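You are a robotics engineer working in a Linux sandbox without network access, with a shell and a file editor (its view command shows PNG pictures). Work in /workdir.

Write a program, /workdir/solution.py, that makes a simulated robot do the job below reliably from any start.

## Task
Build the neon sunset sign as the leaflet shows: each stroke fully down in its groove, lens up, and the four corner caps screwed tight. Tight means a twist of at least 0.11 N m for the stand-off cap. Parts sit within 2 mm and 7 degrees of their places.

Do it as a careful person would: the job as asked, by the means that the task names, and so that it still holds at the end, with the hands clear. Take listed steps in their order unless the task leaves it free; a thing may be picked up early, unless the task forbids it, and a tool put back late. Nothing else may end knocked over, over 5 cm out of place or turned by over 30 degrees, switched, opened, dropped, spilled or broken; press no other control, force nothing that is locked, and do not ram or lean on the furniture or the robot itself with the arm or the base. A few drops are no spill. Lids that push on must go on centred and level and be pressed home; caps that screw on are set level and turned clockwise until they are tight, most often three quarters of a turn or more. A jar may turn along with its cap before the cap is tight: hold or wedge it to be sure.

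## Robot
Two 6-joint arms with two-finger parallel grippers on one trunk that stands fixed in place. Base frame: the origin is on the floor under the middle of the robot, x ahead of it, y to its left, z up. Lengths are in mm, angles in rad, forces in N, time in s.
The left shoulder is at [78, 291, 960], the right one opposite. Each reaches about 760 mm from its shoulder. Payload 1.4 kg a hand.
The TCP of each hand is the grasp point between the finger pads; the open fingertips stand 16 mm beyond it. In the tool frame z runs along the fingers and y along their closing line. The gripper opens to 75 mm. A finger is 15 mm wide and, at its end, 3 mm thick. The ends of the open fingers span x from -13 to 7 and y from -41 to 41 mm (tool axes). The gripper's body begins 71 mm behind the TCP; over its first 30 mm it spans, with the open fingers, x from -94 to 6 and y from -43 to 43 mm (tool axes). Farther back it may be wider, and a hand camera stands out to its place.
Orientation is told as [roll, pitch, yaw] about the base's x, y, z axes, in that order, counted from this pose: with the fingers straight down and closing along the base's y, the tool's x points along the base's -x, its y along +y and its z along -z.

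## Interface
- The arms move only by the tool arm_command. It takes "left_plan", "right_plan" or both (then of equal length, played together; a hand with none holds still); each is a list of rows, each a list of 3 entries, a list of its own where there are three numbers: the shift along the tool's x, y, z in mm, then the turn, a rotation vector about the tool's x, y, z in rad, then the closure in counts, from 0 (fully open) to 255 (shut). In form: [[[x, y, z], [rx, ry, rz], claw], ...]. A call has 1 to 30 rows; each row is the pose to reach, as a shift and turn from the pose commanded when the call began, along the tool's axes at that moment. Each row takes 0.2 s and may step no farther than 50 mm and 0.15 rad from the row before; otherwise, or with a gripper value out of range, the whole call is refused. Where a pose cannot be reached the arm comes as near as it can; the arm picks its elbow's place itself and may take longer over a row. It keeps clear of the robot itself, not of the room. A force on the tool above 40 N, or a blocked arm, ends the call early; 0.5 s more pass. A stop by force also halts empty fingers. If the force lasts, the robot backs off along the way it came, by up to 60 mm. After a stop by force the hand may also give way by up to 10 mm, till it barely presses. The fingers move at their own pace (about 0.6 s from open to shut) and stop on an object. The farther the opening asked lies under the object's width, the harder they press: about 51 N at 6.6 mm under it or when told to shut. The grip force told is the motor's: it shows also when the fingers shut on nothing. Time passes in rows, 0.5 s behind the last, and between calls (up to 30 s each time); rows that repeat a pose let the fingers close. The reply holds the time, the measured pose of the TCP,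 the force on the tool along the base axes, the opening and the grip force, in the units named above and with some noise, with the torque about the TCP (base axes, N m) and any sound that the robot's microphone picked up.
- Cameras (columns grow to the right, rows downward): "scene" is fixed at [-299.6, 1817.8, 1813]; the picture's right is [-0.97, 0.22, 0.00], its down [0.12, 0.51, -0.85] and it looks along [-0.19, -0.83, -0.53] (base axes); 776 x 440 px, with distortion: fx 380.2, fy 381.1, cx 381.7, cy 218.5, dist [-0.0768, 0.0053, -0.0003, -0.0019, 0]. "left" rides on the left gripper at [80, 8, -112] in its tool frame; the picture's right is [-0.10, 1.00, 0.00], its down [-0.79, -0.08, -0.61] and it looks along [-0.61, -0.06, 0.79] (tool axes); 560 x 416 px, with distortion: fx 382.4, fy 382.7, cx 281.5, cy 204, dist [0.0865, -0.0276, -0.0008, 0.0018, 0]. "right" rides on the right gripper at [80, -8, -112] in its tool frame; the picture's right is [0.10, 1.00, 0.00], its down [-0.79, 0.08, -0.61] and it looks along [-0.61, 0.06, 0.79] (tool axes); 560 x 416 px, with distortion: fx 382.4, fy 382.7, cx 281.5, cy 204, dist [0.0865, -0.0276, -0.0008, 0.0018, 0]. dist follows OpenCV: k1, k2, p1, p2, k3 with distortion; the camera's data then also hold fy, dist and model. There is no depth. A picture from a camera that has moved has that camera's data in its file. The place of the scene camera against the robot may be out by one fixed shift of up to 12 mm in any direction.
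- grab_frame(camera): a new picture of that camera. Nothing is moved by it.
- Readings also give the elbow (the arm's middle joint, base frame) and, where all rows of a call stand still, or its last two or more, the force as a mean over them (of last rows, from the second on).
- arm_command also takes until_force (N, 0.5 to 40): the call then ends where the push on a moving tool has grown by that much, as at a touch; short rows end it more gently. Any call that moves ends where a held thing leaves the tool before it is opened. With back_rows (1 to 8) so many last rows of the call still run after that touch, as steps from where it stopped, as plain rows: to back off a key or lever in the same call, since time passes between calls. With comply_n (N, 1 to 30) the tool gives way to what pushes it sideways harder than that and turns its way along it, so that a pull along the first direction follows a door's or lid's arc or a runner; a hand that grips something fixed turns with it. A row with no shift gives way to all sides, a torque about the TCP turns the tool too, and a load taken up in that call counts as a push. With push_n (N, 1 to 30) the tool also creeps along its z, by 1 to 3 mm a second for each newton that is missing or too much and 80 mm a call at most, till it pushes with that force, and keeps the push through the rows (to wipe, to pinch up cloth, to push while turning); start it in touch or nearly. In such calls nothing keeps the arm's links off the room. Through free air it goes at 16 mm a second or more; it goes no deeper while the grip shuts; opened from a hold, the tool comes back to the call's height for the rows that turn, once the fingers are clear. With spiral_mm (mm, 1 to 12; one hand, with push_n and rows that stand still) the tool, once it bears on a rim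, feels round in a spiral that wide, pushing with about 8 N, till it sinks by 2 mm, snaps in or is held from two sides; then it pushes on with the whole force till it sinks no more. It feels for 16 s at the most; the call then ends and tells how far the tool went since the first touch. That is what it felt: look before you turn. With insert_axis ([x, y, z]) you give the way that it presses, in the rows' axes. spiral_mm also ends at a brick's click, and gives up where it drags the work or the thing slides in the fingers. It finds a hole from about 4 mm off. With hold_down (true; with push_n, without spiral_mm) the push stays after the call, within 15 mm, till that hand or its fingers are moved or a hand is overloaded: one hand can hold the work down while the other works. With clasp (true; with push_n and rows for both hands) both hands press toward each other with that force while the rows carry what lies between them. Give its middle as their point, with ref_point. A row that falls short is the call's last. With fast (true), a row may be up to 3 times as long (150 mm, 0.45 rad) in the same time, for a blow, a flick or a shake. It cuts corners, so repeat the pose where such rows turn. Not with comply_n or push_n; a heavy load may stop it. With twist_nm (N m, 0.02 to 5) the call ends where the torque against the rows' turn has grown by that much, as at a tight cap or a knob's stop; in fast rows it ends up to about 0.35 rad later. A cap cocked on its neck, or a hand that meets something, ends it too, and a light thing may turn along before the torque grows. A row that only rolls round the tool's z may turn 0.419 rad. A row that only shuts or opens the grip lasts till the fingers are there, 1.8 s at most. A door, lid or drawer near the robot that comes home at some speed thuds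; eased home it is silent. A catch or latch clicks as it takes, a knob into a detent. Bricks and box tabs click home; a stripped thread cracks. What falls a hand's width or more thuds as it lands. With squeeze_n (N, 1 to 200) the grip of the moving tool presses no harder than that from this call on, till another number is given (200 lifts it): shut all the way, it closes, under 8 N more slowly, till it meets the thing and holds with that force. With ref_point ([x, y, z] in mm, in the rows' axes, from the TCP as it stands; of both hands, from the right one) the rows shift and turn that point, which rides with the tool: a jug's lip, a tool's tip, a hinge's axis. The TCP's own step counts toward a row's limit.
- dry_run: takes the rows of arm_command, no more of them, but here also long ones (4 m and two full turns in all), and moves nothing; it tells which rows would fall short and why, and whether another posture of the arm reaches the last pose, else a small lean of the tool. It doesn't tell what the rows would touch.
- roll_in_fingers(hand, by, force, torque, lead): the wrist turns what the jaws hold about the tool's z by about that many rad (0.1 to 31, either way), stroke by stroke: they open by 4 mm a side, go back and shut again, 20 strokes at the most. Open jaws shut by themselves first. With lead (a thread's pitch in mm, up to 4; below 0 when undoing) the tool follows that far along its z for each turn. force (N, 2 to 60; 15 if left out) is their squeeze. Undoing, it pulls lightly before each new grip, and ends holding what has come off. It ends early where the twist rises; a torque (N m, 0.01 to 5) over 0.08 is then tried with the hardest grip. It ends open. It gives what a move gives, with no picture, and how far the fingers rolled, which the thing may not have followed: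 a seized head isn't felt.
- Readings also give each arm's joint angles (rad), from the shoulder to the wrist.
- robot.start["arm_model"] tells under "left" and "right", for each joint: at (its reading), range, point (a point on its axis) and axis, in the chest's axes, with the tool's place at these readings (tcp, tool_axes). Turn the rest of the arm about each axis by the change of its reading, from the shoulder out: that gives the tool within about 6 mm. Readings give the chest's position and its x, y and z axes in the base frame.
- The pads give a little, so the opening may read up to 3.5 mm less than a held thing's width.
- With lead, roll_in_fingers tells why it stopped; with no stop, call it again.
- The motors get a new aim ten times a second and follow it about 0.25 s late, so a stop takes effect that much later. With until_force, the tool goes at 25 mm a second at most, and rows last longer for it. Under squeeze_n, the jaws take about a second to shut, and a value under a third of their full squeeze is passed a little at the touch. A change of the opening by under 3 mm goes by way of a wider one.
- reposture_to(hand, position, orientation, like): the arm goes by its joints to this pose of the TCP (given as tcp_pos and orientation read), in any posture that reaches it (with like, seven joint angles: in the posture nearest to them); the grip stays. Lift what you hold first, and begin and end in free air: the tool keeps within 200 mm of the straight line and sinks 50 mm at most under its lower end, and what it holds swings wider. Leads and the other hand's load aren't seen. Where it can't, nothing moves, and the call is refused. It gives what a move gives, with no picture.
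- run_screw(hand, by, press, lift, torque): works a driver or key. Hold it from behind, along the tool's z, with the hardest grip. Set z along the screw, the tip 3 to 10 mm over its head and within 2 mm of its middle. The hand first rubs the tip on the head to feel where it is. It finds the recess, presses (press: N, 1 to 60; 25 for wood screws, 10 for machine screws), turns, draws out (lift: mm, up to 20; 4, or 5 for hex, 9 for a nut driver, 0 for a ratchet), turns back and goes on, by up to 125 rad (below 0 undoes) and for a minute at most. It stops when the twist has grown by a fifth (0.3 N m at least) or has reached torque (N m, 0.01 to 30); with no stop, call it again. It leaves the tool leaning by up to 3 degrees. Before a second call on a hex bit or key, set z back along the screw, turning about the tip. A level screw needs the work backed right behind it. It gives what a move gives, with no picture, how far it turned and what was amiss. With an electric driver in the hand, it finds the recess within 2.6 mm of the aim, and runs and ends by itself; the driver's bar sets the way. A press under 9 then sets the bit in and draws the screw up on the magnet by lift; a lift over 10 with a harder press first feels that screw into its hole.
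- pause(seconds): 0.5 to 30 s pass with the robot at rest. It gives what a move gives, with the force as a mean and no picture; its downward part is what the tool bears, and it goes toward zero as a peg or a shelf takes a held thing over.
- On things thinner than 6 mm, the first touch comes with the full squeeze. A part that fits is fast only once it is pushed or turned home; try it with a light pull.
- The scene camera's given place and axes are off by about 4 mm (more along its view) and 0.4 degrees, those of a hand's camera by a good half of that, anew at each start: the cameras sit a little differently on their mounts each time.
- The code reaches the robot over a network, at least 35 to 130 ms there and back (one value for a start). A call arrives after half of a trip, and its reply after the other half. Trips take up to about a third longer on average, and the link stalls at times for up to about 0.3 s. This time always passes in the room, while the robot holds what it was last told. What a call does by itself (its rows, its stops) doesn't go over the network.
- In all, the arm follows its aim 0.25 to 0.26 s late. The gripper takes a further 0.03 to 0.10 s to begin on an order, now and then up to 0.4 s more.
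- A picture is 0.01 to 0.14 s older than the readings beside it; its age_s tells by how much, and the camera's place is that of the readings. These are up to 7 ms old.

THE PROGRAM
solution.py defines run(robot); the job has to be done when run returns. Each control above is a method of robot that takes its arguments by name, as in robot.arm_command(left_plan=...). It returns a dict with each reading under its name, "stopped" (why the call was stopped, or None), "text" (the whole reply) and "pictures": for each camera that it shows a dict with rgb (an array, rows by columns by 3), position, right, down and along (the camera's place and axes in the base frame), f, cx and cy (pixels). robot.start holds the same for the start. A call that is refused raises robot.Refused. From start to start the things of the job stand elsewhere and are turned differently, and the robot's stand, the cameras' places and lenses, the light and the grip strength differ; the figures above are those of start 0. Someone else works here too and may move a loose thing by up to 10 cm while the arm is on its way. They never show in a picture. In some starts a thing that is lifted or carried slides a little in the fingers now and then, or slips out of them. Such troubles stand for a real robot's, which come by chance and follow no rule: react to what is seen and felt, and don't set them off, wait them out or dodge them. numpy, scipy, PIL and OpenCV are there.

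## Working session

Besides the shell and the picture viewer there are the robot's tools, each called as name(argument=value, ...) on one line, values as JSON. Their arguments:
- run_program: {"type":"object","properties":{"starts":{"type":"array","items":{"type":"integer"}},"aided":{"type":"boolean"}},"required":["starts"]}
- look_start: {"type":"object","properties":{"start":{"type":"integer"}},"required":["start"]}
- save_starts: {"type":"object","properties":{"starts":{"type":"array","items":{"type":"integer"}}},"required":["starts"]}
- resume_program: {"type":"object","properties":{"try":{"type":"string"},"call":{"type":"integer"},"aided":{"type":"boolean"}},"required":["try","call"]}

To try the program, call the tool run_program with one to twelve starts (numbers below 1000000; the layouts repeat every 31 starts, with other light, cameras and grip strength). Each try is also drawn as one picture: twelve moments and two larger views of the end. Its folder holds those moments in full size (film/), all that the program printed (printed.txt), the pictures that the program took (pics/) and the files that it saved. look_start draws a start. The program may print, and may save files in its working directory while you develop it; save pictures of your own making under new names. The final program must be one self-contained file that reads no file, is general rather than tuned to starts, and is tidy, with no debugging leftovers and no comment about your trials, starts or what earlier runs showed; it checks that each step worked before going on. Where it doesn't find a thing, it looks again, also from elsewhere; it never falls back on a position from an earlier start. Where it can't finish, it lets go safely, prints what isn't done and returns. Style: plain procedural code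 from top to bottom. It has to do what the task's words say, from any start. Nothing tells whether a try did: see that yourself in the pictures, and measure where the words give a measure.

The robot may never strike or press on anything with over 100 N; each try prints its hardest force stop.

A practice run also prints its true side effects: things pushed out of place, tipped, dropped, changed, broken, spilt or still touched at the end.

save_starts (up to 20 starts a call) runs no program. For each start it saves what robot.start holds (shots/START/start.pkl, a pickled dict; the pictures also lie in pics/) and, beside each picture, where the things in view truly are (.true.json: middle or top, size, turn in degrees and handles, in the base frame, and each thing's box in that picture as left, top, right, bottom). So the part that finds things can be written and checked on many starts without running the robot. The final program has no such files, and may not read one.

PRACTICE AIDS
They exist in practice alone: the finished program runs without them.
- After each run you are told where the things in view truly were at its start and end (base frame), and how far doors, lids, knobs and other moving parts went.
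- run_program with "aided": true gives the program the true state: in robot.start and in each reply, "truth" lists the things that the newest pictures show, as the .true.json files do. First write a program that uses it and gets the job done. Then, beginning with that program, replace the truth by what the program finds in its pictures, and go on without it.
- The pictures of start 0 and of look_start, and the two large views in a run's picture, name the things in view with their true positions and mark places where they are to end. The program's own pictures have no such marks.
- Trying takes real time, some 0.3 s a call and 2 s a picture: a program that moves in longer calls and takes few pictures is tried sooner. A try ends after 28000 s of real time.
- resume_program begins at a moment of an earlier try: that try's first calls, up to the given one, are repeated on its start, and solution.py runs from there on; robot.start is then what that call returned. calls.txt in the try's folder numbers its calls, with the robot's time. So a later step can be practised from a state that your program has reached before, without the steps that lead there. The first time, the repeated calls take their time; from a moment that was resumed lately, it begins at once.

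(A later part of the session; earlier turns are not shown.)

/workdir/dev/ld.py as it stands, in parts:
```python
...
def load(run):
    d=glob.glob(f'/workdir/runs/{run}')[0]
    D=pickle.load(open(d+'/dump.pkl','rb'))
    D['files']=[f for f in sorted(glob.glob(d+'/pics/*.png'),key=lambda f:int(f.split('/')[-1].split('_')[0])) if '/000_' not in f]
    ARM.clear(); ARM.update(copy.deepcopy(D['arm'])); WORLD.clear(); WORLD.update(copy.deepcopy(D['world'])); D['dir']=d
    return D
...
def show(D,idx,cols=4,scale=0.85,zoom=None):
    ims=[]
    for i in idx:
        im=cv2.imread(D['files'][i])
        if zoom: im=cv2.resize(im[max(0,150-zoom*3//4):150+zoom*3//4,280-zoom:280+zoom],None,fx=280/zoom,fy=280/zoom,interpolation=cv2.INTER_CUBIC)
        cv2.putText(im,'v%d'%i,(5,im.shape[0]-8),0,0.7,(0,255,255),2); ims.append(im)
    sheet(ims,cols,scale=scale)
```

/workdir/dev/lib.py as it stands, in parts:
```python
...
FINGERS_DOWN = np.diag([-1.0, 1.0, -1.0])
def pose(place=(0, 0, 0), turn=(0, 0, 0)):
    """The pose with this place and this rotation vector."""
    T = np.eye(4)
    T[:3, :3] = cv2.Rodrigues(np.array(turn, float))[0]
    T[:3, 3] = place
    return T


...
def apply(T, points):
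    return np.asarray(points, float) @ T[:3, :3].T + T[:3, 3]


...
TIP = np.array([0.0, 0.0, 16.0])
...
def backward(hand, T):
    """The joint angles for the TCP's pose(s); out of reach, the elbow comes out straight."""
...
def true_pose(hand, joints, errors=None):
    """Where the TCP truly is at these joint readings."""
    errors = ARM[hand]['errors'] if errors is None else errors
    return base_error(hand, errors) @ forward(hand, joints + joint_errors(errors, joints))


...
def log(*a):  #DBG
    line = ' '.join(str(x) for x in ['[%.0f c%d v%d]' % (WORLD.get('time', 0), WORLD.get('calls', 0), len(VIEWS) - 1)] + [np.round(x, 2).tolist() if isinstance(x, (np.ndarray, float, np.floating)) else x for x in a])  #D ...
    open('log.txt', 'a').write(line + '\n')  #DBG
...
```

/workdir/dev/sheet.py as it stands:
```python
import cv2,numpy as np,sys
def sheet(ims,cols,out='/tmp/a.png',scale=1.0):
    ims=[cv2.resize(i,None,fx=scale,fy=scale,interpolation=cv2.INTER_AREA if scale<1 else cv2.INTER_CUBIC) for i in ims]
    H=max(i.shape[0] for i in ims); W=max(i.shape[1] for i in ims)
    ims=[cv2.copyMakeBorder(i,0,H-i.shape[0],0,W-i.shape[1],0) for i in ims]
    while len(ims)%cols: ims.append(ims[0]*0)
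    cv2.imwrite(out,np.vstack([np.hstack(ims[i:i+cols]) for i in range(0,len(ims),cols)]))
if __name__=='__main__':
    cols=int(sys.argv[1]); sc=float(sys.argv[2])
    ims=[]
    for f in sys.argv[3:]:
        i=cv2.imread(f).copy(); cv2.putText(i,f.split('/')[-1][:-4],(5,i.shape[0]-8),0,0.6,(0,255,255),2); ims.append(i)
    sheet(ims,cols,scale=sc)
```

```bash
cd /workdir/dev; sed -n 585,790p ../runs/025_start33/log.txt | grep -v "settle\|TEXT\|shown" | cut -c1-210
```

```text
[1016 c591 v165] STUD 3
[1016 c591 v165] PLAN cap ('right', 1.7, [479.0, -241.0, 740.0], 'tilt', 15, 'skew', 0, '')
[1024 c596 v166]   refit cap [3.45, 1.94, -0.03] 0.0 38 0.95 0.3
[1026 c598 v167]   refit cap [0.17, -1.31, 0.23] 0.0 37 0.92 0.37
[1028 c600 v167] closed 21.8 49.9 level 740.2 miss [-0.1, 0.68, 0.19]
[1028 c601 v168]   grip ([0.1, 0.1, 0.0], 0.81, 0.55) ([0.0, 0.1, 0.0], 0.83, 0.49)
[1032 c603 v169]   grip ([0.1, 0.2, 0.0], 0.85, 0.45) ([0.2, 0.1, 0.0], 0.94, 0.42)
[1032 c603 v169]   board [0.67, 2.5, -0.25] [0.06, 0.06, 0.08] 59 0.78
[1032 c603 v169]   stud 3 [0.76, -0.21, 0.0] 0.82
[1034 c604 v169]   C near [0.0, 0.0] [-2.4, 1.55, 7.17]
[1036 c605 v169]   C tap [-2.44, 0.66, 4.95]
[1037 c606 v169]   C final [-2.91, 1.71, 4.84]
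[1042 c610 v170]   board [-0.13, 1.69, -0.07] [0.08, 0.01, 0.14] 78 0.75
[1042 c610 v170]   cap height True (np.float64(3.6), np.float64(0.57)) ('neon mainsail', [475.0, -112.0, 774.0], -92.0, 0, [766.0, 781.0])
[1042 c610 v170] TURNING 3 right [0.0, 148.97]
[1045 c612 v171]   board [0.01, 1.95, -0.43] [-0.08, -0.15, -0.31] 63 0.35
[1048 c614 v172]   locate (411, 0.96, [420.5, 7.2, 770.9], -93.5, 0.1) [([437.0, 10.0], -92.0)]
[1051 c616 v173]   board [1.01, -0.14, -0.35] [-0.09, -0.18, -0.13] 62 0.35
[1054 c618 v174]   locate (407, 0.96, [421.6, 7.5, 771.6], -93.4, 0.1) [([437.0, 10.0], -92.0)]
[1057 c620 v175]   board [-0.51, 0.92, -0.47] [-0.07, -0.19, -0.02] 69 0.39
[1069 c624 v175] TURN True 148.62 0.0 [-0.29, 1.13, 0.2] 21.8 31.6
[1086 c630 v175] TURN True 148.42 148.62 [-1.74, 2.74, -1.13] 21.6 28.3
[1101 c636 v175] TURN True 148.48 297.04 [-2.24, 0.8, -3.78] 21.6 28.9
[1104 c639 v176]   cap ('neon mainsail', [474.0, -111.0, 774.0], -92.0, 0, [766.0, 781.0]) [([437.0, 11.0], -92.0)]
[1114 c643 v176] TURN True 147.72 445.53 [7.44, 2.52, 8.82] 21.9 29.4
[1128 c649 v176] TURN True 148.45 593.25 [-3.92, -1.8, -6.22] 21.9 29.1
[1141 c655 v176] TURN True 148.32 741.7 [10.73, -0.41, 11.26] 21.6 32.8
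[1145 c658 v177]   board [1.16, 0.69, -0.22] [-0.02, -0.04, -0.18] 13 0.16
[1145 c658 v177]   cap ('neon mainsail', [478.0, -107.0, 774.0], -91.0, 0, [766.0, 781.0]) [([438.0, 15.0], -91.0)]
[1154 c661 v177] TURN True 147.74 890.03 [12.0, -2.69, 13.21] 21.8 28.9
[1167 c667 v177] TURN True 147.89 1037.76 [12.73, -5.19, 13.63] 21.7 29.6
[1182 c673 v177] TURN True 147.92 1185.65 [11.24, -4.11, 9.82] 21.9 29.4
[1186 c676 v178]   cap ('neon mainsail', [477.0, -106.0, 774.0], -91.0, 0, [766.0, 781.0]) [([437.0, 16.0], -91.0)]
[1190 c679 v178] STOPPED stopped in row 1 (right hand): the held thing left the tool; the commanded pose is now the measured one
[1190 c679 v178] TURN False 0.0 1333.57 [-4.14, -2.0, -10.61] 0.0 0.0
[1195 c685 v179]   board [1.55, 6.04, -0.11] [-0.04, -0.13, 0.5] 56 0.38
[1198 c687 v180]   locate (429, 0.96, [420.7, 12.8, 771.1], -92.4, 0.2) [([437.0, 16.0], -91.0)]
[1201 c689 v181]   board [-0.16, 1.74, -0.01] [-0.09, -0.19, -0.19] 87 0.42
[1204 c691 v182]   locate (429, 0.97, [421.0, 13.1, 771.2], -92.4, 0.0) [([437.0, 16.0], -91.0)]
[1207 c693 v183]   board [0.02, -0.47, -0.45] [-0.09, -0.24, -0.41] 91 0.45
[1211 c696 v183] TURN False 0.0 1345.03 [0.06, -0.83, -6.03] 0.2 28.8
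[1215 c700 v184]   board [-1.05, 0.9, -0.1] [-0.04, -0.13, -0.3] 65 0.36
[1218 c702 v185]   locate (419, 0.96, [419.6, 13.1, 771.3], -92.5, 0.1) [([437.0, 16.0], -91.0)]
[1221 c704 v186]   board [1.27, 0.19, -0.48] [-0.14, -0.22, -0.29] 83 0.4
[1223 c706 v187]   locate (415, 0.95, [420.3, 12.8, 771.3], -92.5, 0.0) [([437.0, 16.0], -91.0)]
[1226 c708 v188]   board [0.78, 1.27, 0.05] [-0.07, -0.18, -0.18] 75 0.38
[1230 c711 v188] TURN False 0.0 1356.49 [-1.59, -0.74, -5.96] 0.0 25.2
[1234 c715 v189]   board [-0.6, -0.05, -0.1] [-0.05, -0.15, -0.38] 69 0.39
[1237 c717 v190]   locate (422, 0.96, [419.1, 12.9, 771.4], -92.7, 0.1) [([436.0, 16.0], -92.0)]
[1240 c719 v191]   board [-0.15, 0.81, -0.3] [-0.11, -0.21, -0.3] 77 0.38
[1243 c721 v192]   locate (424, 0.97, [419.6, 13.4, 771.2], -92.7, 0.1) [([436.0, 16.0], -92.0)]
[1246 c723 v193]   board [-0.34, -0.04, -0.61] [-0.13, -0.23, -0.37] 91 0.42
[1250 c726 v193] TURN False 0.0 1367.95 [-0.96, -1.1, -5.74] 0.0 0.0
[1254 c730 v194]   board [-0.38, 0.93, -0.16] [-0.07, -0.17, -0.21] 64 0.34
[1256 c732 v195]   locate (423, 0.96, [419.0, 12.8, 771.4], -92.8, 0.1) [([435.0, 16.0], -92.0)]
[1260 c734 v196]   board [0.05, 0.84, -0.24] [-0.07, -0.2, -0.33] 93 0.47
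[1262 c736 v197]   locate (424, 0.97, [419.2, 12.6, 771.3], -92.9, 0.1) [([435.0, 16.0], -92.0)]
[1265 c738 v198]   board [-0.39, 0.86, -0.15] [-0.11, -0.16, -0.31] 83 0.43
[1267 c740 v199]   board [0.18, 1.94, 0.34] [0.01, -0.01, -0.12] 166 0.52
[1267 c740 v199]   cap height True (np.float64(-0.8), np.float64(0.32)) ('neon mainsail', [474.0, -106.0, 774.0], -92.0, 0, [766.0, 781.0])
[1270 c742 v200]   board [0.13, -2.35, 0.62] [0.07, -0.08, 0.13] 172 0.6
[1270 c742 v200]   cap height True (np.float64(-0.7), np.float64(0.7)) ('neon mainsail', [474.0, -106.0, 774.0], -92.0, 0, [766.0, 781.0])
[1270 c742 v200] TURNING 3 right [0.0, 148.97]
[1272 c744 v201]   board [-0.58, 2.47, 0.1] [-0.07, -0.18, -0.23] 68 0.35
[1275 c746 v202]   locate (421, 0.96, [418.9, 12.4, 771.0], -92.9, 0.1) [([435.0, 16.0], -92.0)]
[1279 c748 v203]   board [0.93, 1.99, -0.01] [-0.06, -0.11, -0.02] 58 0.33
[1282 c750 v204]   locate (418, 0.96, [419.3, 13.1, 771.1], -92.8, 0.0) [([435.0, 16.0], -92.0)]
[1285 c752 v205]   board [0.41, 0.31, -0.07] [-0.06, -0.14, -0.11] 54 0.33
[1295 c756 v205] TURN True 148.53 0.0 [9.23, 3.64, 14.47] 22.2 29.0
[1309 c762 v205] STOPPED stopped in row 19 (right hand): the torque grew by the amount asked; the commanded pose is now the measured one
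[1309 c762 v205] TURN False 120.0 148.53 [-3.63, -1.32, -0.46] 21.5 32.6
[1319 c769 v205] STOPPED stopped in row 3 (right hand): the torque grew by the amount asked; the commanded pose is now the measured one
[1319 c769 v205] TURN False 4.81 268.52 [-2.09, 0.46, 3.32] 21.7 29.7
[1322 c772 v206]   board [-1.81, 1.74, 0.6] [-0.02, -0.05, -0.5] 62 0.35
[1322 c772 v206]   cap height False (np.float64(2.2), np.float64(1.0)) ('neon mainsail', [473.0, -104.0, 774.0], -92.0, 0, [766.0, 781.0])
[1326 c776 v207]   board [-1.02, 0.69, 1.07] [0.06, -0.07, -0.08] 162 0.59
[1326 c776 v207]   cap height True (np.float64(-1.3), np.float64(0.88)) ('neon mainsail', [473.0, -104.0, 774.0], -92.0, 0, [766.0, 781.0])
[1326 c776 v207] STUD 0
[1326 c776 v207] PLAN cap ('right', 2.2, [383.0, -222.0, 740.0], 'tilt', 22, 'skew', 0, '')
[1331 c778 v208]   refit cap [2.96, -1.43, 0.17] 0.0 40 1.0 0.23
[1333 c780 v209]   refit cap [0.2, 0.36, 0.13] 0.0 40 1.0 0.39
[1336 c783 v209] closed 21.8 49.9 level 740.3 miss [0.51, 0.36, 0.83]
[1336 c784 v210]   grip ([-0.0, 0.1, -0.0], 0.68, 0.63) ([-0.1, 0.1, 0.0], 0.79, 0.55)
[1342 c786 v211]   grip ([0.1, 0.2, 0.0], 0.89, 0.46) ([-0.0, 0.2, 0.0], 0.91, 0.37)
[1342 c786 v211]   board [-2.47, 0.77, 0.1] [0.02, -0.03, 0.12] 88 0.99
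[1342 c786 v211]   stud 0 [0.51, -0.23, 0.0] 0.81
[1344 c787 v211]   C near [0.0, 0.0] [0.27, -1.26, 8.02]
[1345 c788 v211]   C tap [-1.08, -1.4, 3.93]
[1347 c789 v211]   C final [-2.57, -0.65, 3.04]
[1351 c793 v212]   board [-0.33, -0.31, -0.16] [-0.05, 0.02, 0.13] 88 1.01
[1351 c793 v212]   cap height True (np.float64(3.8), np.float64(0.8)) ('long neon wave', [374.0, 119.0, 774.0], -92.0, 0, [766.0, 781.0])
[1351 c793 v212] TURNING 0 right [22.0, 144.0]
[1355 c795 v213]   board [1.66, 4.13, 0.24] [0.03, -0.03, -0.12] 36 0.77
[1359 c798 v213] STOPPED stopped in row 1 (right hand): the force on the tool passed its limit at 40 N (the readings are from after the stop); the commanded pose is now the measured one
[1365 c799 v213] TURN True 144.35 0.0 [-9.0, -18.66, -30.72] 0.5 0.1
[1378 c807 v215]   locate (414, 0.97, [419.5, 13.2, 771.3], -93.0, 0.1) [([435.0, 17.0], -92.0)]
[1382 c809 v216]   board [-0.68, -1.4, -0.26] [-0.03, -0.06, -0.68] 18 0.34
[1386 c811 v217]   locate (415, 0.97, [419.8, 13.5, 771.3], -93.0, 0.1) [([435.0, 17.0], -92.0)]
[1391 c813 v218]   board [-2.35, 5.08, 0.33] [0.06, -0.05, 0.24] 45 0.76
[1395 c816 v218] TURN False 0.0 144.35 [7.02, 10.87, 7.98] 0.2 2.4
[1398 c820 v219]   board [3.82, -0.93, -0.48] [-0.03, -0.01, -0.97] 15 0.39
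[1402 c822 v220]   locate (405, 0.96, [422.4, 18.4, 771.7], -94.3, 0.0) [([437.0, 22.0], -93.0)]
[1407 c824 v221]   board [-3.24, 5.01, 0.61] [0.09, -0.09, 0.37] 47 0.8
[1411 c827 v221] TURN False 0.0 155.8 [14.63, 22.48, 11.32] 0.0 24.7
[1412 c828 v221] STOPPED stopped in row 1 (right hand): the force on the tool passed its limit at 40 N (the readings are from after the stop); the commanded pose is now the measured one
[1420 c835 v223]   locate (387, 0.95, [424.5, 25.3, 771.8], -96.0, 0.3) [([440.0, 29.0], -95.0)]
[1425 c837 v224]   board [-3.45, 0.19, -0.18] [0.0, -0.03, 0.4] 19 0.33
[1428 c839 v225]   locate (359, 0.96, [424.6, 26.6, 772.8], -96.0, 0.4) [([440.0, 29.0], -95.0)]
[1433 c841 v226]   board [0.44, -0.09, 0.04] [-0.02, -0.01, -0.92] 20 0.34
[1436 c843 v226] STOPPED stopped in row 5 (right hand): the force on the tool passed its limit at 40 N (the readings are from after the stop); the commanded pose is now the measured one
[1437 c844 v226] TURN False 0.0 167.26 [17.5, 28.29, 4.67] 0.0 0.1
[1442 c850 v227]   board [-1.43, 4.83, 0.09] [0.04, -0.06, 0.07] 47 0.76
[1444 c852 v228]   board [0.96, 0.21, 0.17] [0.01, 0.02, -0.08] 23 1.02
[1444 c852 v228]   cap height False (np.float64(3.4), np.float64(0.5)) ('long neon wave', [385.0, 134.0, 774.0], -95.0, 0, [766.0, 781.0])
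[1446 c854 v229]   board [1.11, 0.98, 0.34] [0.03, 0.04, -0.09] 24 1.02
[1446 c854 v229]   cap height False (np.float64(4.3), np.float64(0.4)) ('long neon wave', [385.0, 134.0, 774.0], -95.0, 0, [766.0, 781.0])
[1449 c856 v230]   board [-1.27, -5.19, -0.5] [-0.05, -0.0, -0.1] 84 1.01
[1449 c856 v230]   cap height True (np.float64(3.8), np.float64(0.85)) ('long neon wave', [385.0, 134.0, 774.0], -95.0, 0, [766.0, 781.0])
[1449 c856 v230] TURNING 0 right [29.0, 120.0]
[1452 c858 v231]   board [1.82, -0.09, -0.74] [-0.02, -0.06, 0.39] 17 0.38
[1456 c860 v232]   locate (368, 0.96, [424.2, 26.4, 772.2], -96.1, 0.5) [([440.0, 29.0], -95.0)]
[1464 c864 v234]   locate (392, 0.97, [413.4, 15.7, 760.1], -96.1, 2.0) [([440.0, 29.0], -95.0)]
[1468 c866 v235]   locate (533, 0.97, [422.8, 24.6, 769.9], -96.1, 0.3) [([440.0, 29.0], -95.0)]
[1473 c868 v236]   board [0.26, 3.22, 0.55] [0.03, 0.01, 0.44] 16 0.34
[1483 c872 v236] TURN True 119.6 0.0 [3.77, -0.07, -0.34] 21.9 33.1
```

```bash
cd /workdir/dev; for s in 33 36 42 43 44 45 46 47 49 50 57 59; do echo "== $s"; python - <<E
import re,json
out=''
for l in open('/workdir/runs/025_start$s/log.txt'):
    if 'TURNING' in l: print(out); out=l.split('TURNING')[1].strip()+' :'
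    elif ' TURN ' in l:
        m=json.loads(re.findall(r'\[.*?\]',l)[1]); out+=' (%.0f,%.0f,%.0f)'%tuple(m)
print(out)
E
done | cut -c1-220
```

```text
== 33

2 left [8.0, 148.97] : (1,2,1) (2,2,2) (2,-1,3) (-0,3,-2) (1,2,3) (1,-0,0) (1,1,2) (-0,1,2) (-0,1,0) (-0,2,1) (1,2,3)
3 right [0.0, 148.97] : (-0,1,0) (-2,3,-1) (-2,1,-4) (7,3,9) (-4,-2,-6) (11,-0,11) (12,-3,13) (13,-5,14) (11,-4,10) (-4,-2,-11) (0,-1,-6) (-2,-1,-6) (-1,-1,-6)
3 right [0.0, 148.97] : (9,4,14) (-4,-1,-0) (-2,0,3)
0 right [22.0, 144.0] : (-9,-19,-31) (7,11,8) (15,22,11) (18,28,5)
0 right [29.0, 120.0] : (4,-0,-0) (5,-0,-1) (8,1,5) (4,0,4) (4,-1,2) (4,-1,3) (7,1,2) (5,-0,6) (5,-1,1) (4,-3,0) (5,-2,2) (4,-2,4) (5,8,10) (-0,-1,-8) (1,2,-6) (4,6,3) (14,24,5)
0 right [29.0, 104.0] : (-7,-13,-23) (22,24,12) (5,5,6) (15,27,7)
1 right [0.0, 148.97] : (-1,0,1) (1,-0,2) (1,-1,3) (-0,1,1) (-0,1,2) (1,1,3) (-1,2,2) (-1,1,2) (0,1,2) (2,3,3) (0,-0,2)
== 36

2 left [8.0, 112.0] : (-1,-1,2) (-0,0,2) (1,1,0) (0,0,-2) (1,2,-1) (-0,0,0) (1,1,-1) (-0,0,-1) (2,1,1) (0,0,-1) (2,2,0) (1,1,-1) (1,1,0) (-0,2,2) (-1,2,-1)
3 right [0.0, 148.97] : (-1,-0,2) (-2,1,1) (-0,-1,1) (0,-1,0) (0,0,0) (1,0,0) (0,-0,0) (0,-1,-0) (1,0,0) (1,1,1) (0,1,-0)
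0 left [0.0, 148.97] : (1,0,1) (0,0,2) (-0,-1,1) (1,-0,2) (1,1,1) (0,-1,2) (1,-2,2) (1,0,1) (1,1,2) (1,-2,2) (-0,-1,1)
1 right [0.0, 148.97] : (-0,1,2) (-1,1,1) (-0,0,0) (0,1,1) (-1,2,2) (1,1,2) (1,-1,1) (-1,1,1) (0,-1,1) (-0,1,2) (0,-1,1)
== 42

1 left [8.0, 148.97] : (1,1,2) (-0,-1,2) (1,-2,3) (-1,-3,4) (0,-1,3) (-1,-2,1) (0,-2,3) (-0,-2,4) (1,1,-0) (0,-0,0) (-1,-1,-1)
0 right [8.0, 148.97] : (1,4,-0) (-0,4,-3) (1,2,-1) (1,1,-1) (0,2,-1) (2,2,-0) (1,2,1) (2,-0,-1) (3,0,2) (3,1,0) (1,1,3)
3 left [0.0, 148.97] : (0,-0,-0) (0,0,0) (0,-1,0) (1,2,1) (1,2,0) (1,2,-0) (1,2,-0) (1,2,0) (1,1,-0) (2,-1,2) (0,0,1)
2 left [8.0, 148.97] : (2,2,-1) (-0,0,-0) (1,1,1) (2,3,-4) (1,1,3) (1,-1,4) (1,2,-4) (-1,0,2) (0,2,-4) (0,-0,1) (4,2,1)
== 43

2 left [22.0, 128.0] : (5,0,7) (1,4,2) (6,3,10) (1,3,4) (0,4,0) (2,2,6) (12,1,12) (4,2,3) (7,4,6) (0,2,-3) (2,3,4) (-1,0,-1) (-1,-2,3)
3 right [46.0, 144.0] : (-22,-1,-29) (-20,-0,-20)
3 right [41.0, 144.0] : (19,11,29) (13,7,24) (19,7,26) (-4,-3,-9) (-2,-1,-10) (1,-0,-9) (16,7,24) (-17,4,-39)
3 right [35.0, 148.97] : (12,1,12) (-5,0,-10) (-4,-2,-5) (13,8,14) (-1,-1,-7) (15,7,19) (-0,-1,-7)
0 right [46.0, 96.0] : (0,-1,-3) (2,2,-0) (6,-0,7) (4,1,4) (3,-2,-3) (3,-1,2) (4,0,3) (5,-0,2) (2,-1,-1) (-5,-1,-8) (0,-8,-7) (-7,-9,-8) (3,-0,-8)
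0 right [46.0, 88.0] : (4,0,3) (2,0,1) (2,-1,-1) (2,-1,2) (0,-0,-2) (3,0,1) (-4,1,-4) (-1,-5,-7) (-4,-5,-7) (-2,-3,-6)
0 right [46.0, 88.0] : (5,6,5) (-3,-4,-6) (-3,-6,-7) (-2,-5,-6) (-2,-4,-6)
1 right [0.0, 148.97] : (0,0,2) (1,-0,1) (2,-1,2) (-1,1,0) (1,0,3) (2,-0,2) (3,-1,4) (2,-1,3) (-0,1,1) (2,1,3) (-0,-0,2)
== 44

3 right [0.0, 148.97] : (-2,2,-0) (0,-1,3) (-0,-0,3) (1,-1,3) (-1,1,-0) (1,-0,4) (1,-1,3) (1,-1,2) (1,-1,4) (3,0,3) (2,2,0)
2 left [8.0, 148.97] : (2,2,1) (3,4,1) (3,2,1) (2,4,-2) (2,3,-1) (3,2,1) (1,2,-2) (1,1,2) (1,1,1) (2,1,0) (-3,-1,1)
1 right [0.0, 148.97] : (-0,1,2) (0,-1,1) (0,-0,1) (1,-0,2) (2,-1,2) (2,-2,1) (2,-2,2) (2,-2,1) (2,-2,2) (5,-2,1) (2,0,0)
== 45

2 left [0.0, 144.0] : (-4,0,1) (-2,0,-2) (-0,3,-8) (-3,2,3) (-1,3,-8) (-5,1,-1) (-0,3,-8) (-4,1,1) (-6,0,-8)
2 left [0.0, 148.97] : (2,-1,2) (-1,1,-0) (-1,0,-2) (-1,-0,-7) (8,3,7) (-3,-1,-6) (8,2,7) (-2,0,-6) (-8,0,-3) (-3,-1,2)
3 left [0.0, 148.97] : (2,2,4) (1,3,1) (1,1,2) (-0,-2,2) (-0,0,0) (-0,1,1) (-1,-1,3) (-1,-0,0) (0,-2,3) (1,2,2) (0,2,3)
0 left [0.0, 148.97] : (2,1,1) (2,-0,1) (1,-0,2) (1,1,1) (1,2,2) (1,1,2) (2,1,2) (1,2,2) (2,2,2) (1,2,3) (0,-0,1)
1 left [0.0, 148.97] : (1,0,1) (1,-2,1) (2,-2,1) (2,-1,1) (2,-1,1) (2,-3,2) (1,-1,1) (1,-1,0) (1,-1,1) (2,-2,2) (2,0,1)
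== 46

2 left [8.0, 148.97] : (1,1,2) (1,-0,2) (2,-0,1) (1,1,2) (-0,2,-2) (1,1,4) (-0,-2,2) (1,-2,3) (0,-4,-1) (2,0,2) (-0,1,3)
3 right [8.0, 148.97] : (-1,3,1) (-1,0,-4) (-1,1,2) (0,1,2) (0,2,1) (1,2,1) (1,2,1) (0,2,-1) (-0,2,-2) (-1,3,0) (-1,-0,-0)
0 right [15.0, 148.97] : (-1,2,6) (-2,1,-1) (-3,0,-1) (-3,0,-3) (-2,1,3) (-2,0,-2) (-1,-1,-0) (2,-1,1) (2,-2,1) (2,1,-1) (-0,-0,-3)
1 right [0.0, 148.97] : (-1,1,1) (1,0,2) (1,0,1) (-1,2,1) (1,0,3) (2,-0,1) (1,0,0) (1,1,1) (0,1,1) (2,1,1) (0,-1,2)
== 47

3 right [0.0, 148.97] : (-2,2,-1) (-0,-0,4) (-1,0,-1) (-1,1,-2) (-0,-0,2) (0,-1,1) (0,0,3) (2,-0,4) (-0,2,-1) (3,1,3) (-1,-1,3)
2 left [8.0, 148.97] : (0,2,3) (0,4,-3) (0,2,2) (1,2,3) (2,3,1) (1,0,2) (1,4,2) (1,2,3) (1,5,-3) (-0,2,6) (-2,1,-1)
1 right [0.0, 148.97] : (2,0,1) (3,-1,1) (3,-2,0) (3,-1,1) (3,-2,1) (3,-2,0) (1,-1,0) (2,-1,0) (1,-1,0) (3,-1,1) (2,0,1)
0 right [0.0, 148.97] : (-1,1,2) (-0,1,2) (1,1,3) (-3,2,1) (-3,2,0) (-3,2,1) (-2,2,3) (-4,3,-3) (-1,2,5) (-3,3,0) (-1,1,3)
== 49

3 right [8.0, 148.97] : (-0,1,2) (1,-0,-1) (-1,-0,-3) (1,-1,1) (0,0,-2) (1,-1,4) (-0,1,-2) (1,0,2) (2,-0,3) (1,1,-3) (-0,-1,-0)
2 left [8.0, 148.97] : (2,1,0) (2,-0,-0) (1,2,-4) (1,1,-0) (3,0,3) (3,-1,4) (-0,2,1) (2,0,1) (1,0,-4) (0,1,2) (-1,-1,1)
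1 right [0.0, 148.97] : (-2,2,0) (-1,2,1) (-0,1,1) (-1,3,2) (-0,2,2) (1,2,2) (0,2,1) (-1,3,2) (1,1,2) (1,1,1) (1,-1,1)
0 left [0.0, 148.97] : (2,1,3) (1,1,1) (1,1,2) (3,3,2) (3,4,-0) (3,2,2) (2,1,1) (2,2,1) (3,4,0) (2,1,1) (-1,-0,1)
== 50

0 right [8.0, 148.97] : (0,1,2) (1,1,1) (0,2,1) (1,2,2) (0,4,0) (0,4,2) (0,1,1) (1,4,1) (1,0,1) (-0,2,-3) (-1,3,-2)
1 left [8.0, 148.97] : (2,2,1) (1,0,-0) (1,2,1) (1,2,0) (0,2,0) (1,1,0) (1,2,0) (0,3,-2) (0,2,-0) (0,3,1) (2,2,2)
2 right [0.0, 148.97] : (3,-1,1) (3,-2,1) (3,-3,0) (2,-2,1) (2,-2,-0) (3,-2,1) (1,-0,-0) (1,1,-1) (2,1,0) (2,-0,1) (2,-1,1)
3 left [0.0, 148.97] : (0,-1,1) (1,0,1) (1,1,1) (1,-0,1) (1,-0,1) (1,1,1) (-1,-1,0) (-2,-3,1) (-1,-3,1) (1,-1,1) (0,-0,2)
== 57

3 right [15.0, 148.97] : (2,-1,5) (1,1,4) (1,1,1) (1,-0,4) (-0,2,0) (1,-1,3) (1,0,0) (1,0,3) (1,-1,0) (2,1,2) (0,0,-2)
2 left [8.0, 148.97] : (-4,-2,1) (-1,-3,4) (-1,-7,-1) (1,3,-3) (1,0,2) (1,2,-1) (1,2,-4) (1,1,1) (1,1,3) (-3,5,-4) (-3,0,-1)
1 right [0.0, 148.97] : (-1,1,1) (-1,1,1) (-0,1,0) (1,1,1) (1,0,3) (1,1,1) (-1,2,-1) (-1,2,0) (-1,2,1) (2,1,1) (2,1,2)
0 left [0.0, 148.97] : (0,0,2) (0,-1,3) (0,0,3) (0,-0,3) (1,1,3) (0,-0,3) (1,1,3) (1,0,3) (1,1,3) (1,1,3) (-1,0,1)
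== 59

3 right [15.0, 148.97] : (0,0,-1) (-1,2,1) (-1,1,-1) (-1,1,-1) (-1,1,-1) (-2,2,-1) (-2,2,-0) (-2,2,0) (-1,0,-1) (-2,0,0) (-1,0,-0)
2 left [8.0, 148.97] : (2,1,3) (1,2,0) (1,0,-2) (1,1,-0) (0,-1,-1) (-0,-1,-1) (1,0,0) (1,0,-0) (0,-0,-0) (1,-0,-1) (2,2,1)
1 left [8.0, 148.97] : (1,1,3) (0,-1,0) (1,1,-3) (0,1,-1) (-1,-1,0) (-0,1,-1) (1,-0,3) (-0,-1,1) (0,-1,-0) (2,1,-3) (4,1,-0)
0 left [0.0, 148.97] : (0,1,2) (0,1,1) (-1,-2,1) (0,1,0) (0,-0,0) (-0,-2,1) (-0,-1,1) (0,-0,2) (-0,-2,2) (2,-2,2) (1,1,1)
```

```bash
cd /workdir/dev; cat > t.py <<'E'
from ld import *
D=load('025_start33')
show(D,[171,175,176,177,178,179],cols=3,scale=0.9)
E
python t.py
```

```text
(no output)
```

View /tmp/a.png

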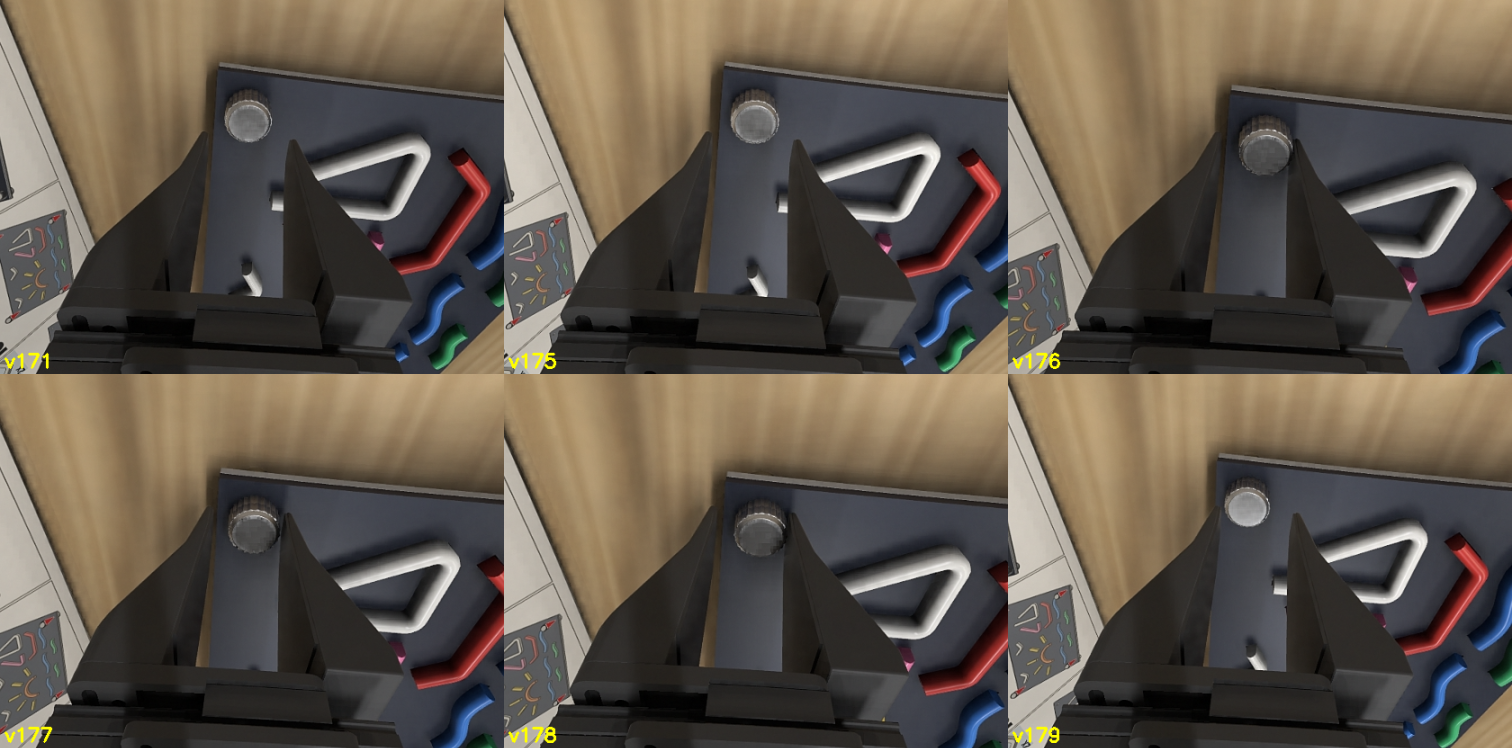

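```bash
cd /workdir/dev; cat > t.py <<'E'
from ld import *
import sys
D=load(sys.argv[1]); hand=sys.argv[2]; t0,t1=float(sys.argv[3]),float(sys.argv[4])
for tag,r,aims in D['trace']:
    if t0<=r['t']<=t1:
        T=pose(r[hand+'_tcp_pos']); T[:3,:3]=Rotation.from_euler('xyz',r[hand+'_orientation']).as_matrix()@FINGERS_DOWN
        q=backward(hand,T); qa=backward(hand,aims[hand])
        tp=apply(true_pose(hand,q),TIP); ta=apply(true_pose(hand,qa),TIP)
        print('%.0f'%r['t'],tag[:3],'q',np.round(q,2),'lag°',np.round(np.degrees(qa-q),1),'tip',tp.round(1),'aim-tip',(ta-tp).round(1),'F',np.round(r[hand+'_force']),'w',r[hand+'_width'],(r['stopped'] or '')[:20])
E
python t.py 025_start33 right 1056 1192
```

```text
1057 dri q [ 0.42  1.05  0.87  1.13  1.55 -1.2 ] lag° [-0.1 -1.8  2.9 -1.5  0.4 -0. ] tip [ 517.4 -148.2  801. ] aim-tip [-2.2 -3.2  2.2] F [1. 0. 1.] w 34.9 
1059 dri q [ 0.42  1.06  0.98  1.03  1.55 -1.2 ] lag° [-0.3 -2.4  2.7 -1.8  0.5 -0.1] tip [ 510.4 -151.7  772. ] aim-tip [ 2.2 -3.1  8.5] F [5. 1. 1.] w 35.0 
1060 dri q [ 0.41  1.03  0.99  1.01  1.55 -1.2 ] lag° [-0.2 -1.7  1.7 -1.1  0.6 -0.1] tip [ 515.1 -151.5  779.6] aim-tip [ 2.3 -3.1  7.2] F [-0. -1. -0.] w 35.1 
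1061 dri q [ 0.42  1.03  1.    1.    1.55 -1.2 ] lag° [-0.3 -1.4  1.1 -0.5  0.4 -0. ] tip [ 515.5 -151.2  779.6] aim-tip [ 1.9 -3.3  7.2] F [ 1.  0. -1.] w 21.8 
1069 dri q [0.24 1.03 1.01 1.01 1.57 1.22] lag° [-0.1 -0.6  1.1 -0.9 -0.7  0.3] tip [ 515.5 -152.5  778. ] aim-tip [-0.3  1.1  0.2] F [-7. -3.  2.] w 21.8 
1070 dri q [0.25 1.03 1.01 1.   1.57 1.22] lag° [-0.2 -0.6  1.1 -0.6 -0.6  0.3] tip [ 516.1 -151.3  777.5] aim-tip [-0.9 -0.1  0.7] F [ 0. -0.  1.] w 30.4 
1073 dri q [ 0.42  1.08  0.95  1.06  1.58 -1.19] lag° [-0.3 -2.1  1.4 -1.9 -1.3 -0.4] tip [ 509.1 -155.4  769. ] aim-tip [6.2 4.  9.2] F [ 9.  4. -1.] w 30.4 
1075 dri q [ 0.42  1.04  0.98  1.    1.53 -1.2 ] lag° [-0.4 -1.6  1.2 -0.8 -0.1 -0. ] tip [ 518.5 -145.4  779.9] aim-tip [ 2.8 -2.1  7.9] F [-0.  0.  0.] w 30.4 
1076 dri q [ 0.41  1.03  0.98  1.02  1.54 -1.2 ] lag° [-0.4 -0.9  0.6 -0.5  0.6  0.1] tip [ 515.  -149.3  780.8] aim-tip [ 3.  -4.1  5.2] F [-2. -1. -1.] w 30.4 
1078 dri q [ 0.41  1.03  0.99  1.01  1.54 -1.2 ] lag° [-0.4 -0.8  0.1 -0.   0.6  0.1] tip [ 515.  -149.4  780.1] aim-tip [ 3.  -4.1  5.9] F [-1. -1. -0.] w 21.8 
1086 dri q [0.24 1.03 1.   1.02 1.58 1.22] lag° [ 0.  -0.9  2.1 -1.6 -0.9  0.7] tip [ 517.  -154.1  779.3] aim-tip [-1.7  2.7 -1.1] F [ 3. -1.  3.] w 21.6 
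1087 dri q [0.24 1.03 1.02 1.   1.58 1.23] lag° [ 0.1 -0.8  0.8 -0.5 -0.8  0.2] tip [ 515.7 -154.5  774.9] aim-tip [-0.4  3.1  3.3] F [ 2. -1.  0.] w 30.8 
1090 dri q [ 0.42  1.08  0.94  1.06  1.55 -1.19] lag° [-0.2 -2.2  1.6 -2.4  0.2 -0.3] tip [ 506.1 -152.9  767.7] aim-tip [ 9.2  1.5 10.5] F [1. 1. 1.] w 30.9 
1091 dri q [ 0.42  1.04  0.98  1.    1.55 -1.2 ] lag° [-0.4 -1.6  0.9 -1.1  0.3 -0.3] tip [ 517.8 -147.9  779.7] aim-tip [ 6.3 -2.1  9.5] F [-9. -4. -1.] w 30.8 
1092 dri q [ 0.42  1.03  0.98  1.01  1.55 -1.2 ] lag° [-0.5 -1.   0.6 -0.4  0.3 -0.3] tip [ 518.5 -149.6  781.9] aim-tip [ 3.1 -3.9  5.7] F [-1. -0. -0.] w 30.8 
1094 dri q [ 0.41  1.03  0.98  1.02  1.55 -1.2 ] lag° [-0.4 -0.8  0.6 -1.   0.6 -0.3] tip [ 516.5 -150.1  783.6] aim-tip [ 5.1 -3.4  3.9] F [1. 1. 0.] w 22.0 
1101 dri q [0.24 1.03 1.   1.02 1.57 1.22] lag° [-0.  -0.5  2.  -1.5 -0.4  0.5] tip [ 517.5 -152.2  782. ] aim-tip [-2.2  0.8 -3.8] F [-1. -2.  4.] w 21.6 
1102 dri q [0.24 1.03 1.01 1.01 1.57 1.22] lag° [ 0.  -0.6  1.3 -0.9 -0.4  0.5] tip [ 516.4 -152.7  778.9] aim-tip [-1.2  1.3 -0.7] F [ 0. -1.  1.] w 30.5 
1104 dri q [ 0.42  1.09  0.94  1.06  1.56 -1.19] lag° [-0.3 -2.4  1.9 -2.1 -0.2 -0.4] tip [ 508.  -152.1  767.3] aim-tip [ 7.2  0.7 10.9] F [ 1. -0. -0.] w 30.5 
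1106 dri q [ 0.42  1.04  0.98  1.    1.55 -1.2 ] lag° [-0.5 -1.9  1.6 -1.   0.1 -0.1] tip [ 519.5 -146.8  781. ] aim-tip [ 2.7 -4.1  8.5] F [-4. -2.  0.] w 30.5 
1107 dri q [ 0.41  1.03  0.99  1.01  1.55 -1.2 ] lag° [-0.3 -1.2  0.9 -0.1  0.5  0.1] tip [ 517.4 -151.4  780.1] aim-tip [ 0.6 -4.   6.5] F [ 0. -0.  0.] w 30.5 
1109 dri q [ 0.41  1.03  0.99  1.01  1.55 -1.2 ] lag° [-0.3 -1.2  0.8 -0.5  0.5  0. ] tip [ 515.5 -152.2  780.3] aim-tip [ 2.5 -3.2  6.3] F [-6. -2. -1.] w 22.0 
1114 dri q [0.25 1.05 1.   1.04 1.57 1.21] lag° [-0.2 -2.2  2.1 -2.7 -0.7  0.9] tip [ 507.8 -153.9  769.4] aim-tip [7.4 2.5 8.8] F [10.  2.  1.] w 21.9 
1115 dri q [0.25 1.04 1.02 0.99 1.57 1.23] lag° [-0.3 -1.1  0.8 -0.  -0.8  0.1] tip [ 515.8 -151.4  772.3] aim-tip [-0.5 -0.   5.9] F [2. 2. 0.] w 30.7 
1118 dri q [ 0.42  1.09  0.93  1.07  1.56 -1.19] lag° [-0.2 -2.7  2.4 -2.5 -0.1 -0.3] tip [ 508.4 -153.2  767.4] aim-tip [ 6.8  1.8 10.8] F [ 7.  4. -0.] w 30.7 
1119 dri q [ 0.42  1.03  0.98  1.    1.55 -1.2 ] lag° [-0.2 -2.   1.8 -1.   0.2 -0.1] tip [ 519.8 -147.9  780.5] aim-tip [ 1.8 -1.9  8.8] F [ 2.  1. -0.] w 30.7 
1120 dri q [ 0.42  1.03  0.98  1.02  1.55 -1.2 ] lag° [-0.3 -0.9  1.3 -0.7  0.4  0. ] tip [ 517.3 -149.3  784.7] aim-tip [-0.2 -4.   2.2] F [-8. -3. -0.] w 30.7 
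1122 dri q [ 0.42  1.03  0.98  1.02  1.55 -1.2 ] lag° [-0.3 -1.   1.5 -0.7  0.3  0.2] tip [ 518.  -149.4  785.1] aim-tip [-0.9 -3.8  1.8] F [-3. -1.  0.] w 21.9 
1128 dri q [0.25 1.02 1.   1.02 1.57 1.22] lag° [-0.3 -0.3  2.1 -1.3 -0.4  0.6] tip [ 519.2 -149.6  784.4] aim-tip [-3.9 -1.8 -6.2] F [4. 0. 3.] w 21.9 
1129 dri q [0.25 1.03 1.02 1.   1.57 1.23] lag° [-0.3 -0.6  1.  -0.6 -0.4  0.1] tip [ 515.6 -150.2  776.9] aim-tip [-0.4 -1.2  1.3] F [ 1. -1. -0.] w 30.8 
1132 dri q [ 0.42  1.1   0.93  1.07  1.57 -1.19] lag° [-0.1 -3.   2.7 -2.6 -0.9 -0.4] tip [ 509.6 -155.7  766.3] aim-tip [ 5.6  4.3 11.9] F [7. 3. 1.] w 30.8 
1134 dri q [ 0.42  1.03  0.99  1.    1.54 -1.2 ] lag° [-0.3 -2.   1.9 -1.3 -0.2 -0.1] tip [ 518.5 -146.   782.9] aim-tip [ 1.9 -1.3  7.6] F [-7. -3. -1.] w 30.8 
1135 dri q [ 0.42  1.03  0.98  1.01  1.54 -1.2 ] lag° [-0.4 -1.   1.4 -0.7  0.5  0.1] tip [ 516.9 -147.3  783. ] aim-tip [ 0.3 -5.3  2.7] F [-0.  0. -0.] w 30.8 
1136 dri q [ 0.42  1.03  0.98  1.01  1.54 -1.2 ] lag° [-0.3 -1.3  1.5 -0.5  0.3  0.3] tip [ 518.1 -148.2  781.2] aim-tip [-0.9 -4.5  4.5] F [-3. -1. -1.] w 21.6 
1141 dri q [0.25 1.06 1.01 1.04 1.57 1.22] lag° [-0.5 -2.3  1.5 -2.5 -0.3  0.5] tip [ 504.5 -151.   766.9] aim-tip [10.7 -0.4 11.3] F [10.  2.  1.] w 21.6 
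1142 dri q [0.25 1.05 0.98 1.01 1.56 1.22] lag° [-0.4 -2.1  2.9 -1.2 -0.1  0.6] tip [ 518.1 -147.9  773.6] aim-tip [-2.9 -3.5  4.6] F [7. 1. 1.] w 30.3 
1145 dri q [ 0.42  1.09  0.92  1.06  1.56 -1.2 ] lag° [-0.2 -2.6  2.8 -2.3 -0.1 -0.1] tip [ 511.8 -151.6  769.5] aim-tip [3.5 0.2 8.7] F [ 9.  4. -0.] w 30.1 
1146 dri q [ 0.42  1.03  1.    0.99  1.55 -1.2 ] lag° [-0.4 -1.8  1.1 -0.7 -0.1 -0.1] tip [ 515.5 -149.7  777.8] aim-tip [ 2.8 -1.7  9.2] F [-4. -3. -1.] w 30.1 
1148 dri q [ 0.42  1.03  1.    0.98  1.55 -1.2 ] lag° [-0.3 -1.5  1.  -0.1 -0.1 -0.1] tip [ 518.1 -149.3  778.8] aim-tip [ 0.2 -2.1  8.2] F [-2. -2. -0.] w 21.8 
1154 dri q [0.25 1.06 1.01 1.03 1.56 1.22] lag° [-0.6 -2.5  1.3 -2.2  0.2  0.7] tip [ 503.2 -148.7  765. ] aim-tip [12.  -2.7 13.2] F [ 7.  2. -0.] w 21.8 
1154 dri q [0.25 1.04 1.   1.01 1.56 1.23] lag° [-0.4 -1.5  1.9 -0.7  0.3  0.1] tip [ 516.4 -146.8  773.7] aim-tip [-1.1 -4.6  4.5] F [4. 1. 1.] w 30.6 
1157 dri q [ 0.42  1.08  0.95  1.05  1.56 -1.19] lag° [-0.4 -1.9  1.3 -1.3 -0.5 -0.3] tip [ 510.1 -151.6  768.9] aim-tip [5.1 0.2 9.3] F [ 8.  4. -1.] w 30.8 
1159 dri q [ 0.42  1.04  0.97  1.02  1.55 -1.2 ] lag° [-0.7 -1.8  1.6 -1.1 -0.3 -0.3] tip [ 516.8 -147.7  780. ] aim-tip [ 3.4 -3.7  7.7] F [ 9.  4. -1.] w 30.8 
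1160 dri q [ 0.41  1.04  0.99  1.01  1.55 -1.2 ] lag° [-0.4 -1.3  0.7 -0.2  0.1  0. ] tip [ 516.7 -151.9  778.2] aim-tip [ 1.9 -3.1  7.6] F [3. 1. 0.] w 30.8 
1162 dri q [ 0.41  1.04  0.98  1.    1.55 -1.2 ] lag° [-0.4 -1.4  1.  -0.1 -0.   0. ] tip [ 518.3 -151.6  778.9] aim-tip [ 0.3 -3.5  7. ] F [ 1. -1.  0.] w 21.7 
1167 dri q [0.26 1.06 1.01 1.03 1.55 1.22] lag° [-0.8 -2.5  1.3 -2.2  0.5  0.3] tip [ 502.5 -146.2  764.6] aim-tip [12.7 -5.2 13.6] F [7. 2. 0.] w 21.7 
1168 dri q [0.25 1.04 1.01 0.99 1.55 1.23] lag° [-0.7 -1.4  1.2  0.1  0.6 -0.1] tip [ 515.6 -143.8  772.2] aim-tip [-0.3 -7.6  6. ] F [10.  4. -2.] w 30.9 
1171 dri q [ 0.42  1.08  0.94  1.05  1.56 -1.19] lag° [-0.3 -1.8  1.6 -1.7 -0.3 -0.2] tip [ 510.5 -151.8  770.7] aim-tip [4.8 0.4 7.5] F [ 8.  4. -2.] w 30.9 
1173 dri q [ 0.42  1.04  0.99  1.    1.55 -1.2 ] lag° [-0.5 -1.4  0.8 -0.2 -0.3 -0.1] tip [ 518.4 -148.7  778.1] aim-tip [ 1.5 -2.4  7.8] F [ 3.  1. -1.] w 30.9 
1174 dri q [ 0.41  1.04  0.96  1.03  1.54 -1.2 ] lag° [-0.3 -1.1  1.3 -0.4  0.3  0.2] tip [ 517.4 -149.7  782.3] aim-tip [-0.7 -4.1  3.7] F [-2.  0.  0.] w 30.9 
1175 dri q [ 0.41  1.05  0.95  1.02  1.55 -1.2 ] lag° [-0.3 -1.5  1.8 -0.2  0.2  0.2] tip [ 519.5 -149.1  781.2] aim-tip [-2.8 -4.7  4.7] F [2. 2. 0.] w 22.1 
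1182 dri q [0.25 1.06 1.   1.04 1.55 1.22] lag° [-0.7 -2.3  1.7 -2.7  0.4  0.5] tip [ 504.  -147.3  768.4] aim-tip [11.2 -4.1  9.8] F [ 4.  1. -0.] w 21.9 
1183 dri q [0.25 1.04 1.02 0.99 1.56 1.23] lag° [-0.5 -1.4  1.   0.2  0.2  0.1] tip [ 516.  -146.7  771.5] aim-tip [-0.8 -4.7  6.7] F [3. 2. 0.] w 31.0 
1186 dri q [ 0.42  1.1   0.93  1.06  1.56 -1.19] lag° [-0.4 -2.9  2.5 -2.  -0.5 -0.3] tip [ 510.6 -151.8  766.2] aim-tip [ 4.6  0.4 12. ] F [8. 4. 0.] w 31.0 
1187 dri q [ 0.42  1.03  0.99  1.    1.55 -1.2 ] lag° [-0.4 -1.9  1.5 -0.8 -0.2 -0.2] tip [ 517.5 -149.6  781. ] aim-tip [ 1.9 -1.6  9.3] F [ 3.  1. -2.] w 31.0 
1188 dri q [ 0.42  1.03  0.99  1.01  1.55 -1.2 ] lag° [-0.4 -0.8  0.2  0.1 -0.  -0.1] tip [ 515.6 -150.3  781.8] aim-tip [ 1.6 -2.6  5.6] F [1. 1. 0.] w 31.0 
1190 dri q [ 0.41  1.02  0.98  1.02  1.55 -1.2 ] lag° [-0.3 -0.5  1.2 -0.4  0.  -0. ] tip [ 519.4 -149.4  788.8] aim-tip [-2.2 -3.5 -1.4] F [6. 2. 0.] w 0.0 stopped in row 1 (ri
1191 dri q [ 0.42  1.02  0.97  1.02  1.55 -1.2 ] lag° [-0.1 -0.2  0.1 -0.2  0.1 -0. ] tip [ 518.5 -148.6  788. ] aim-tip [ 0.9 -0.8  0.8] F [-3. -1.  0.] w 31.2 
```

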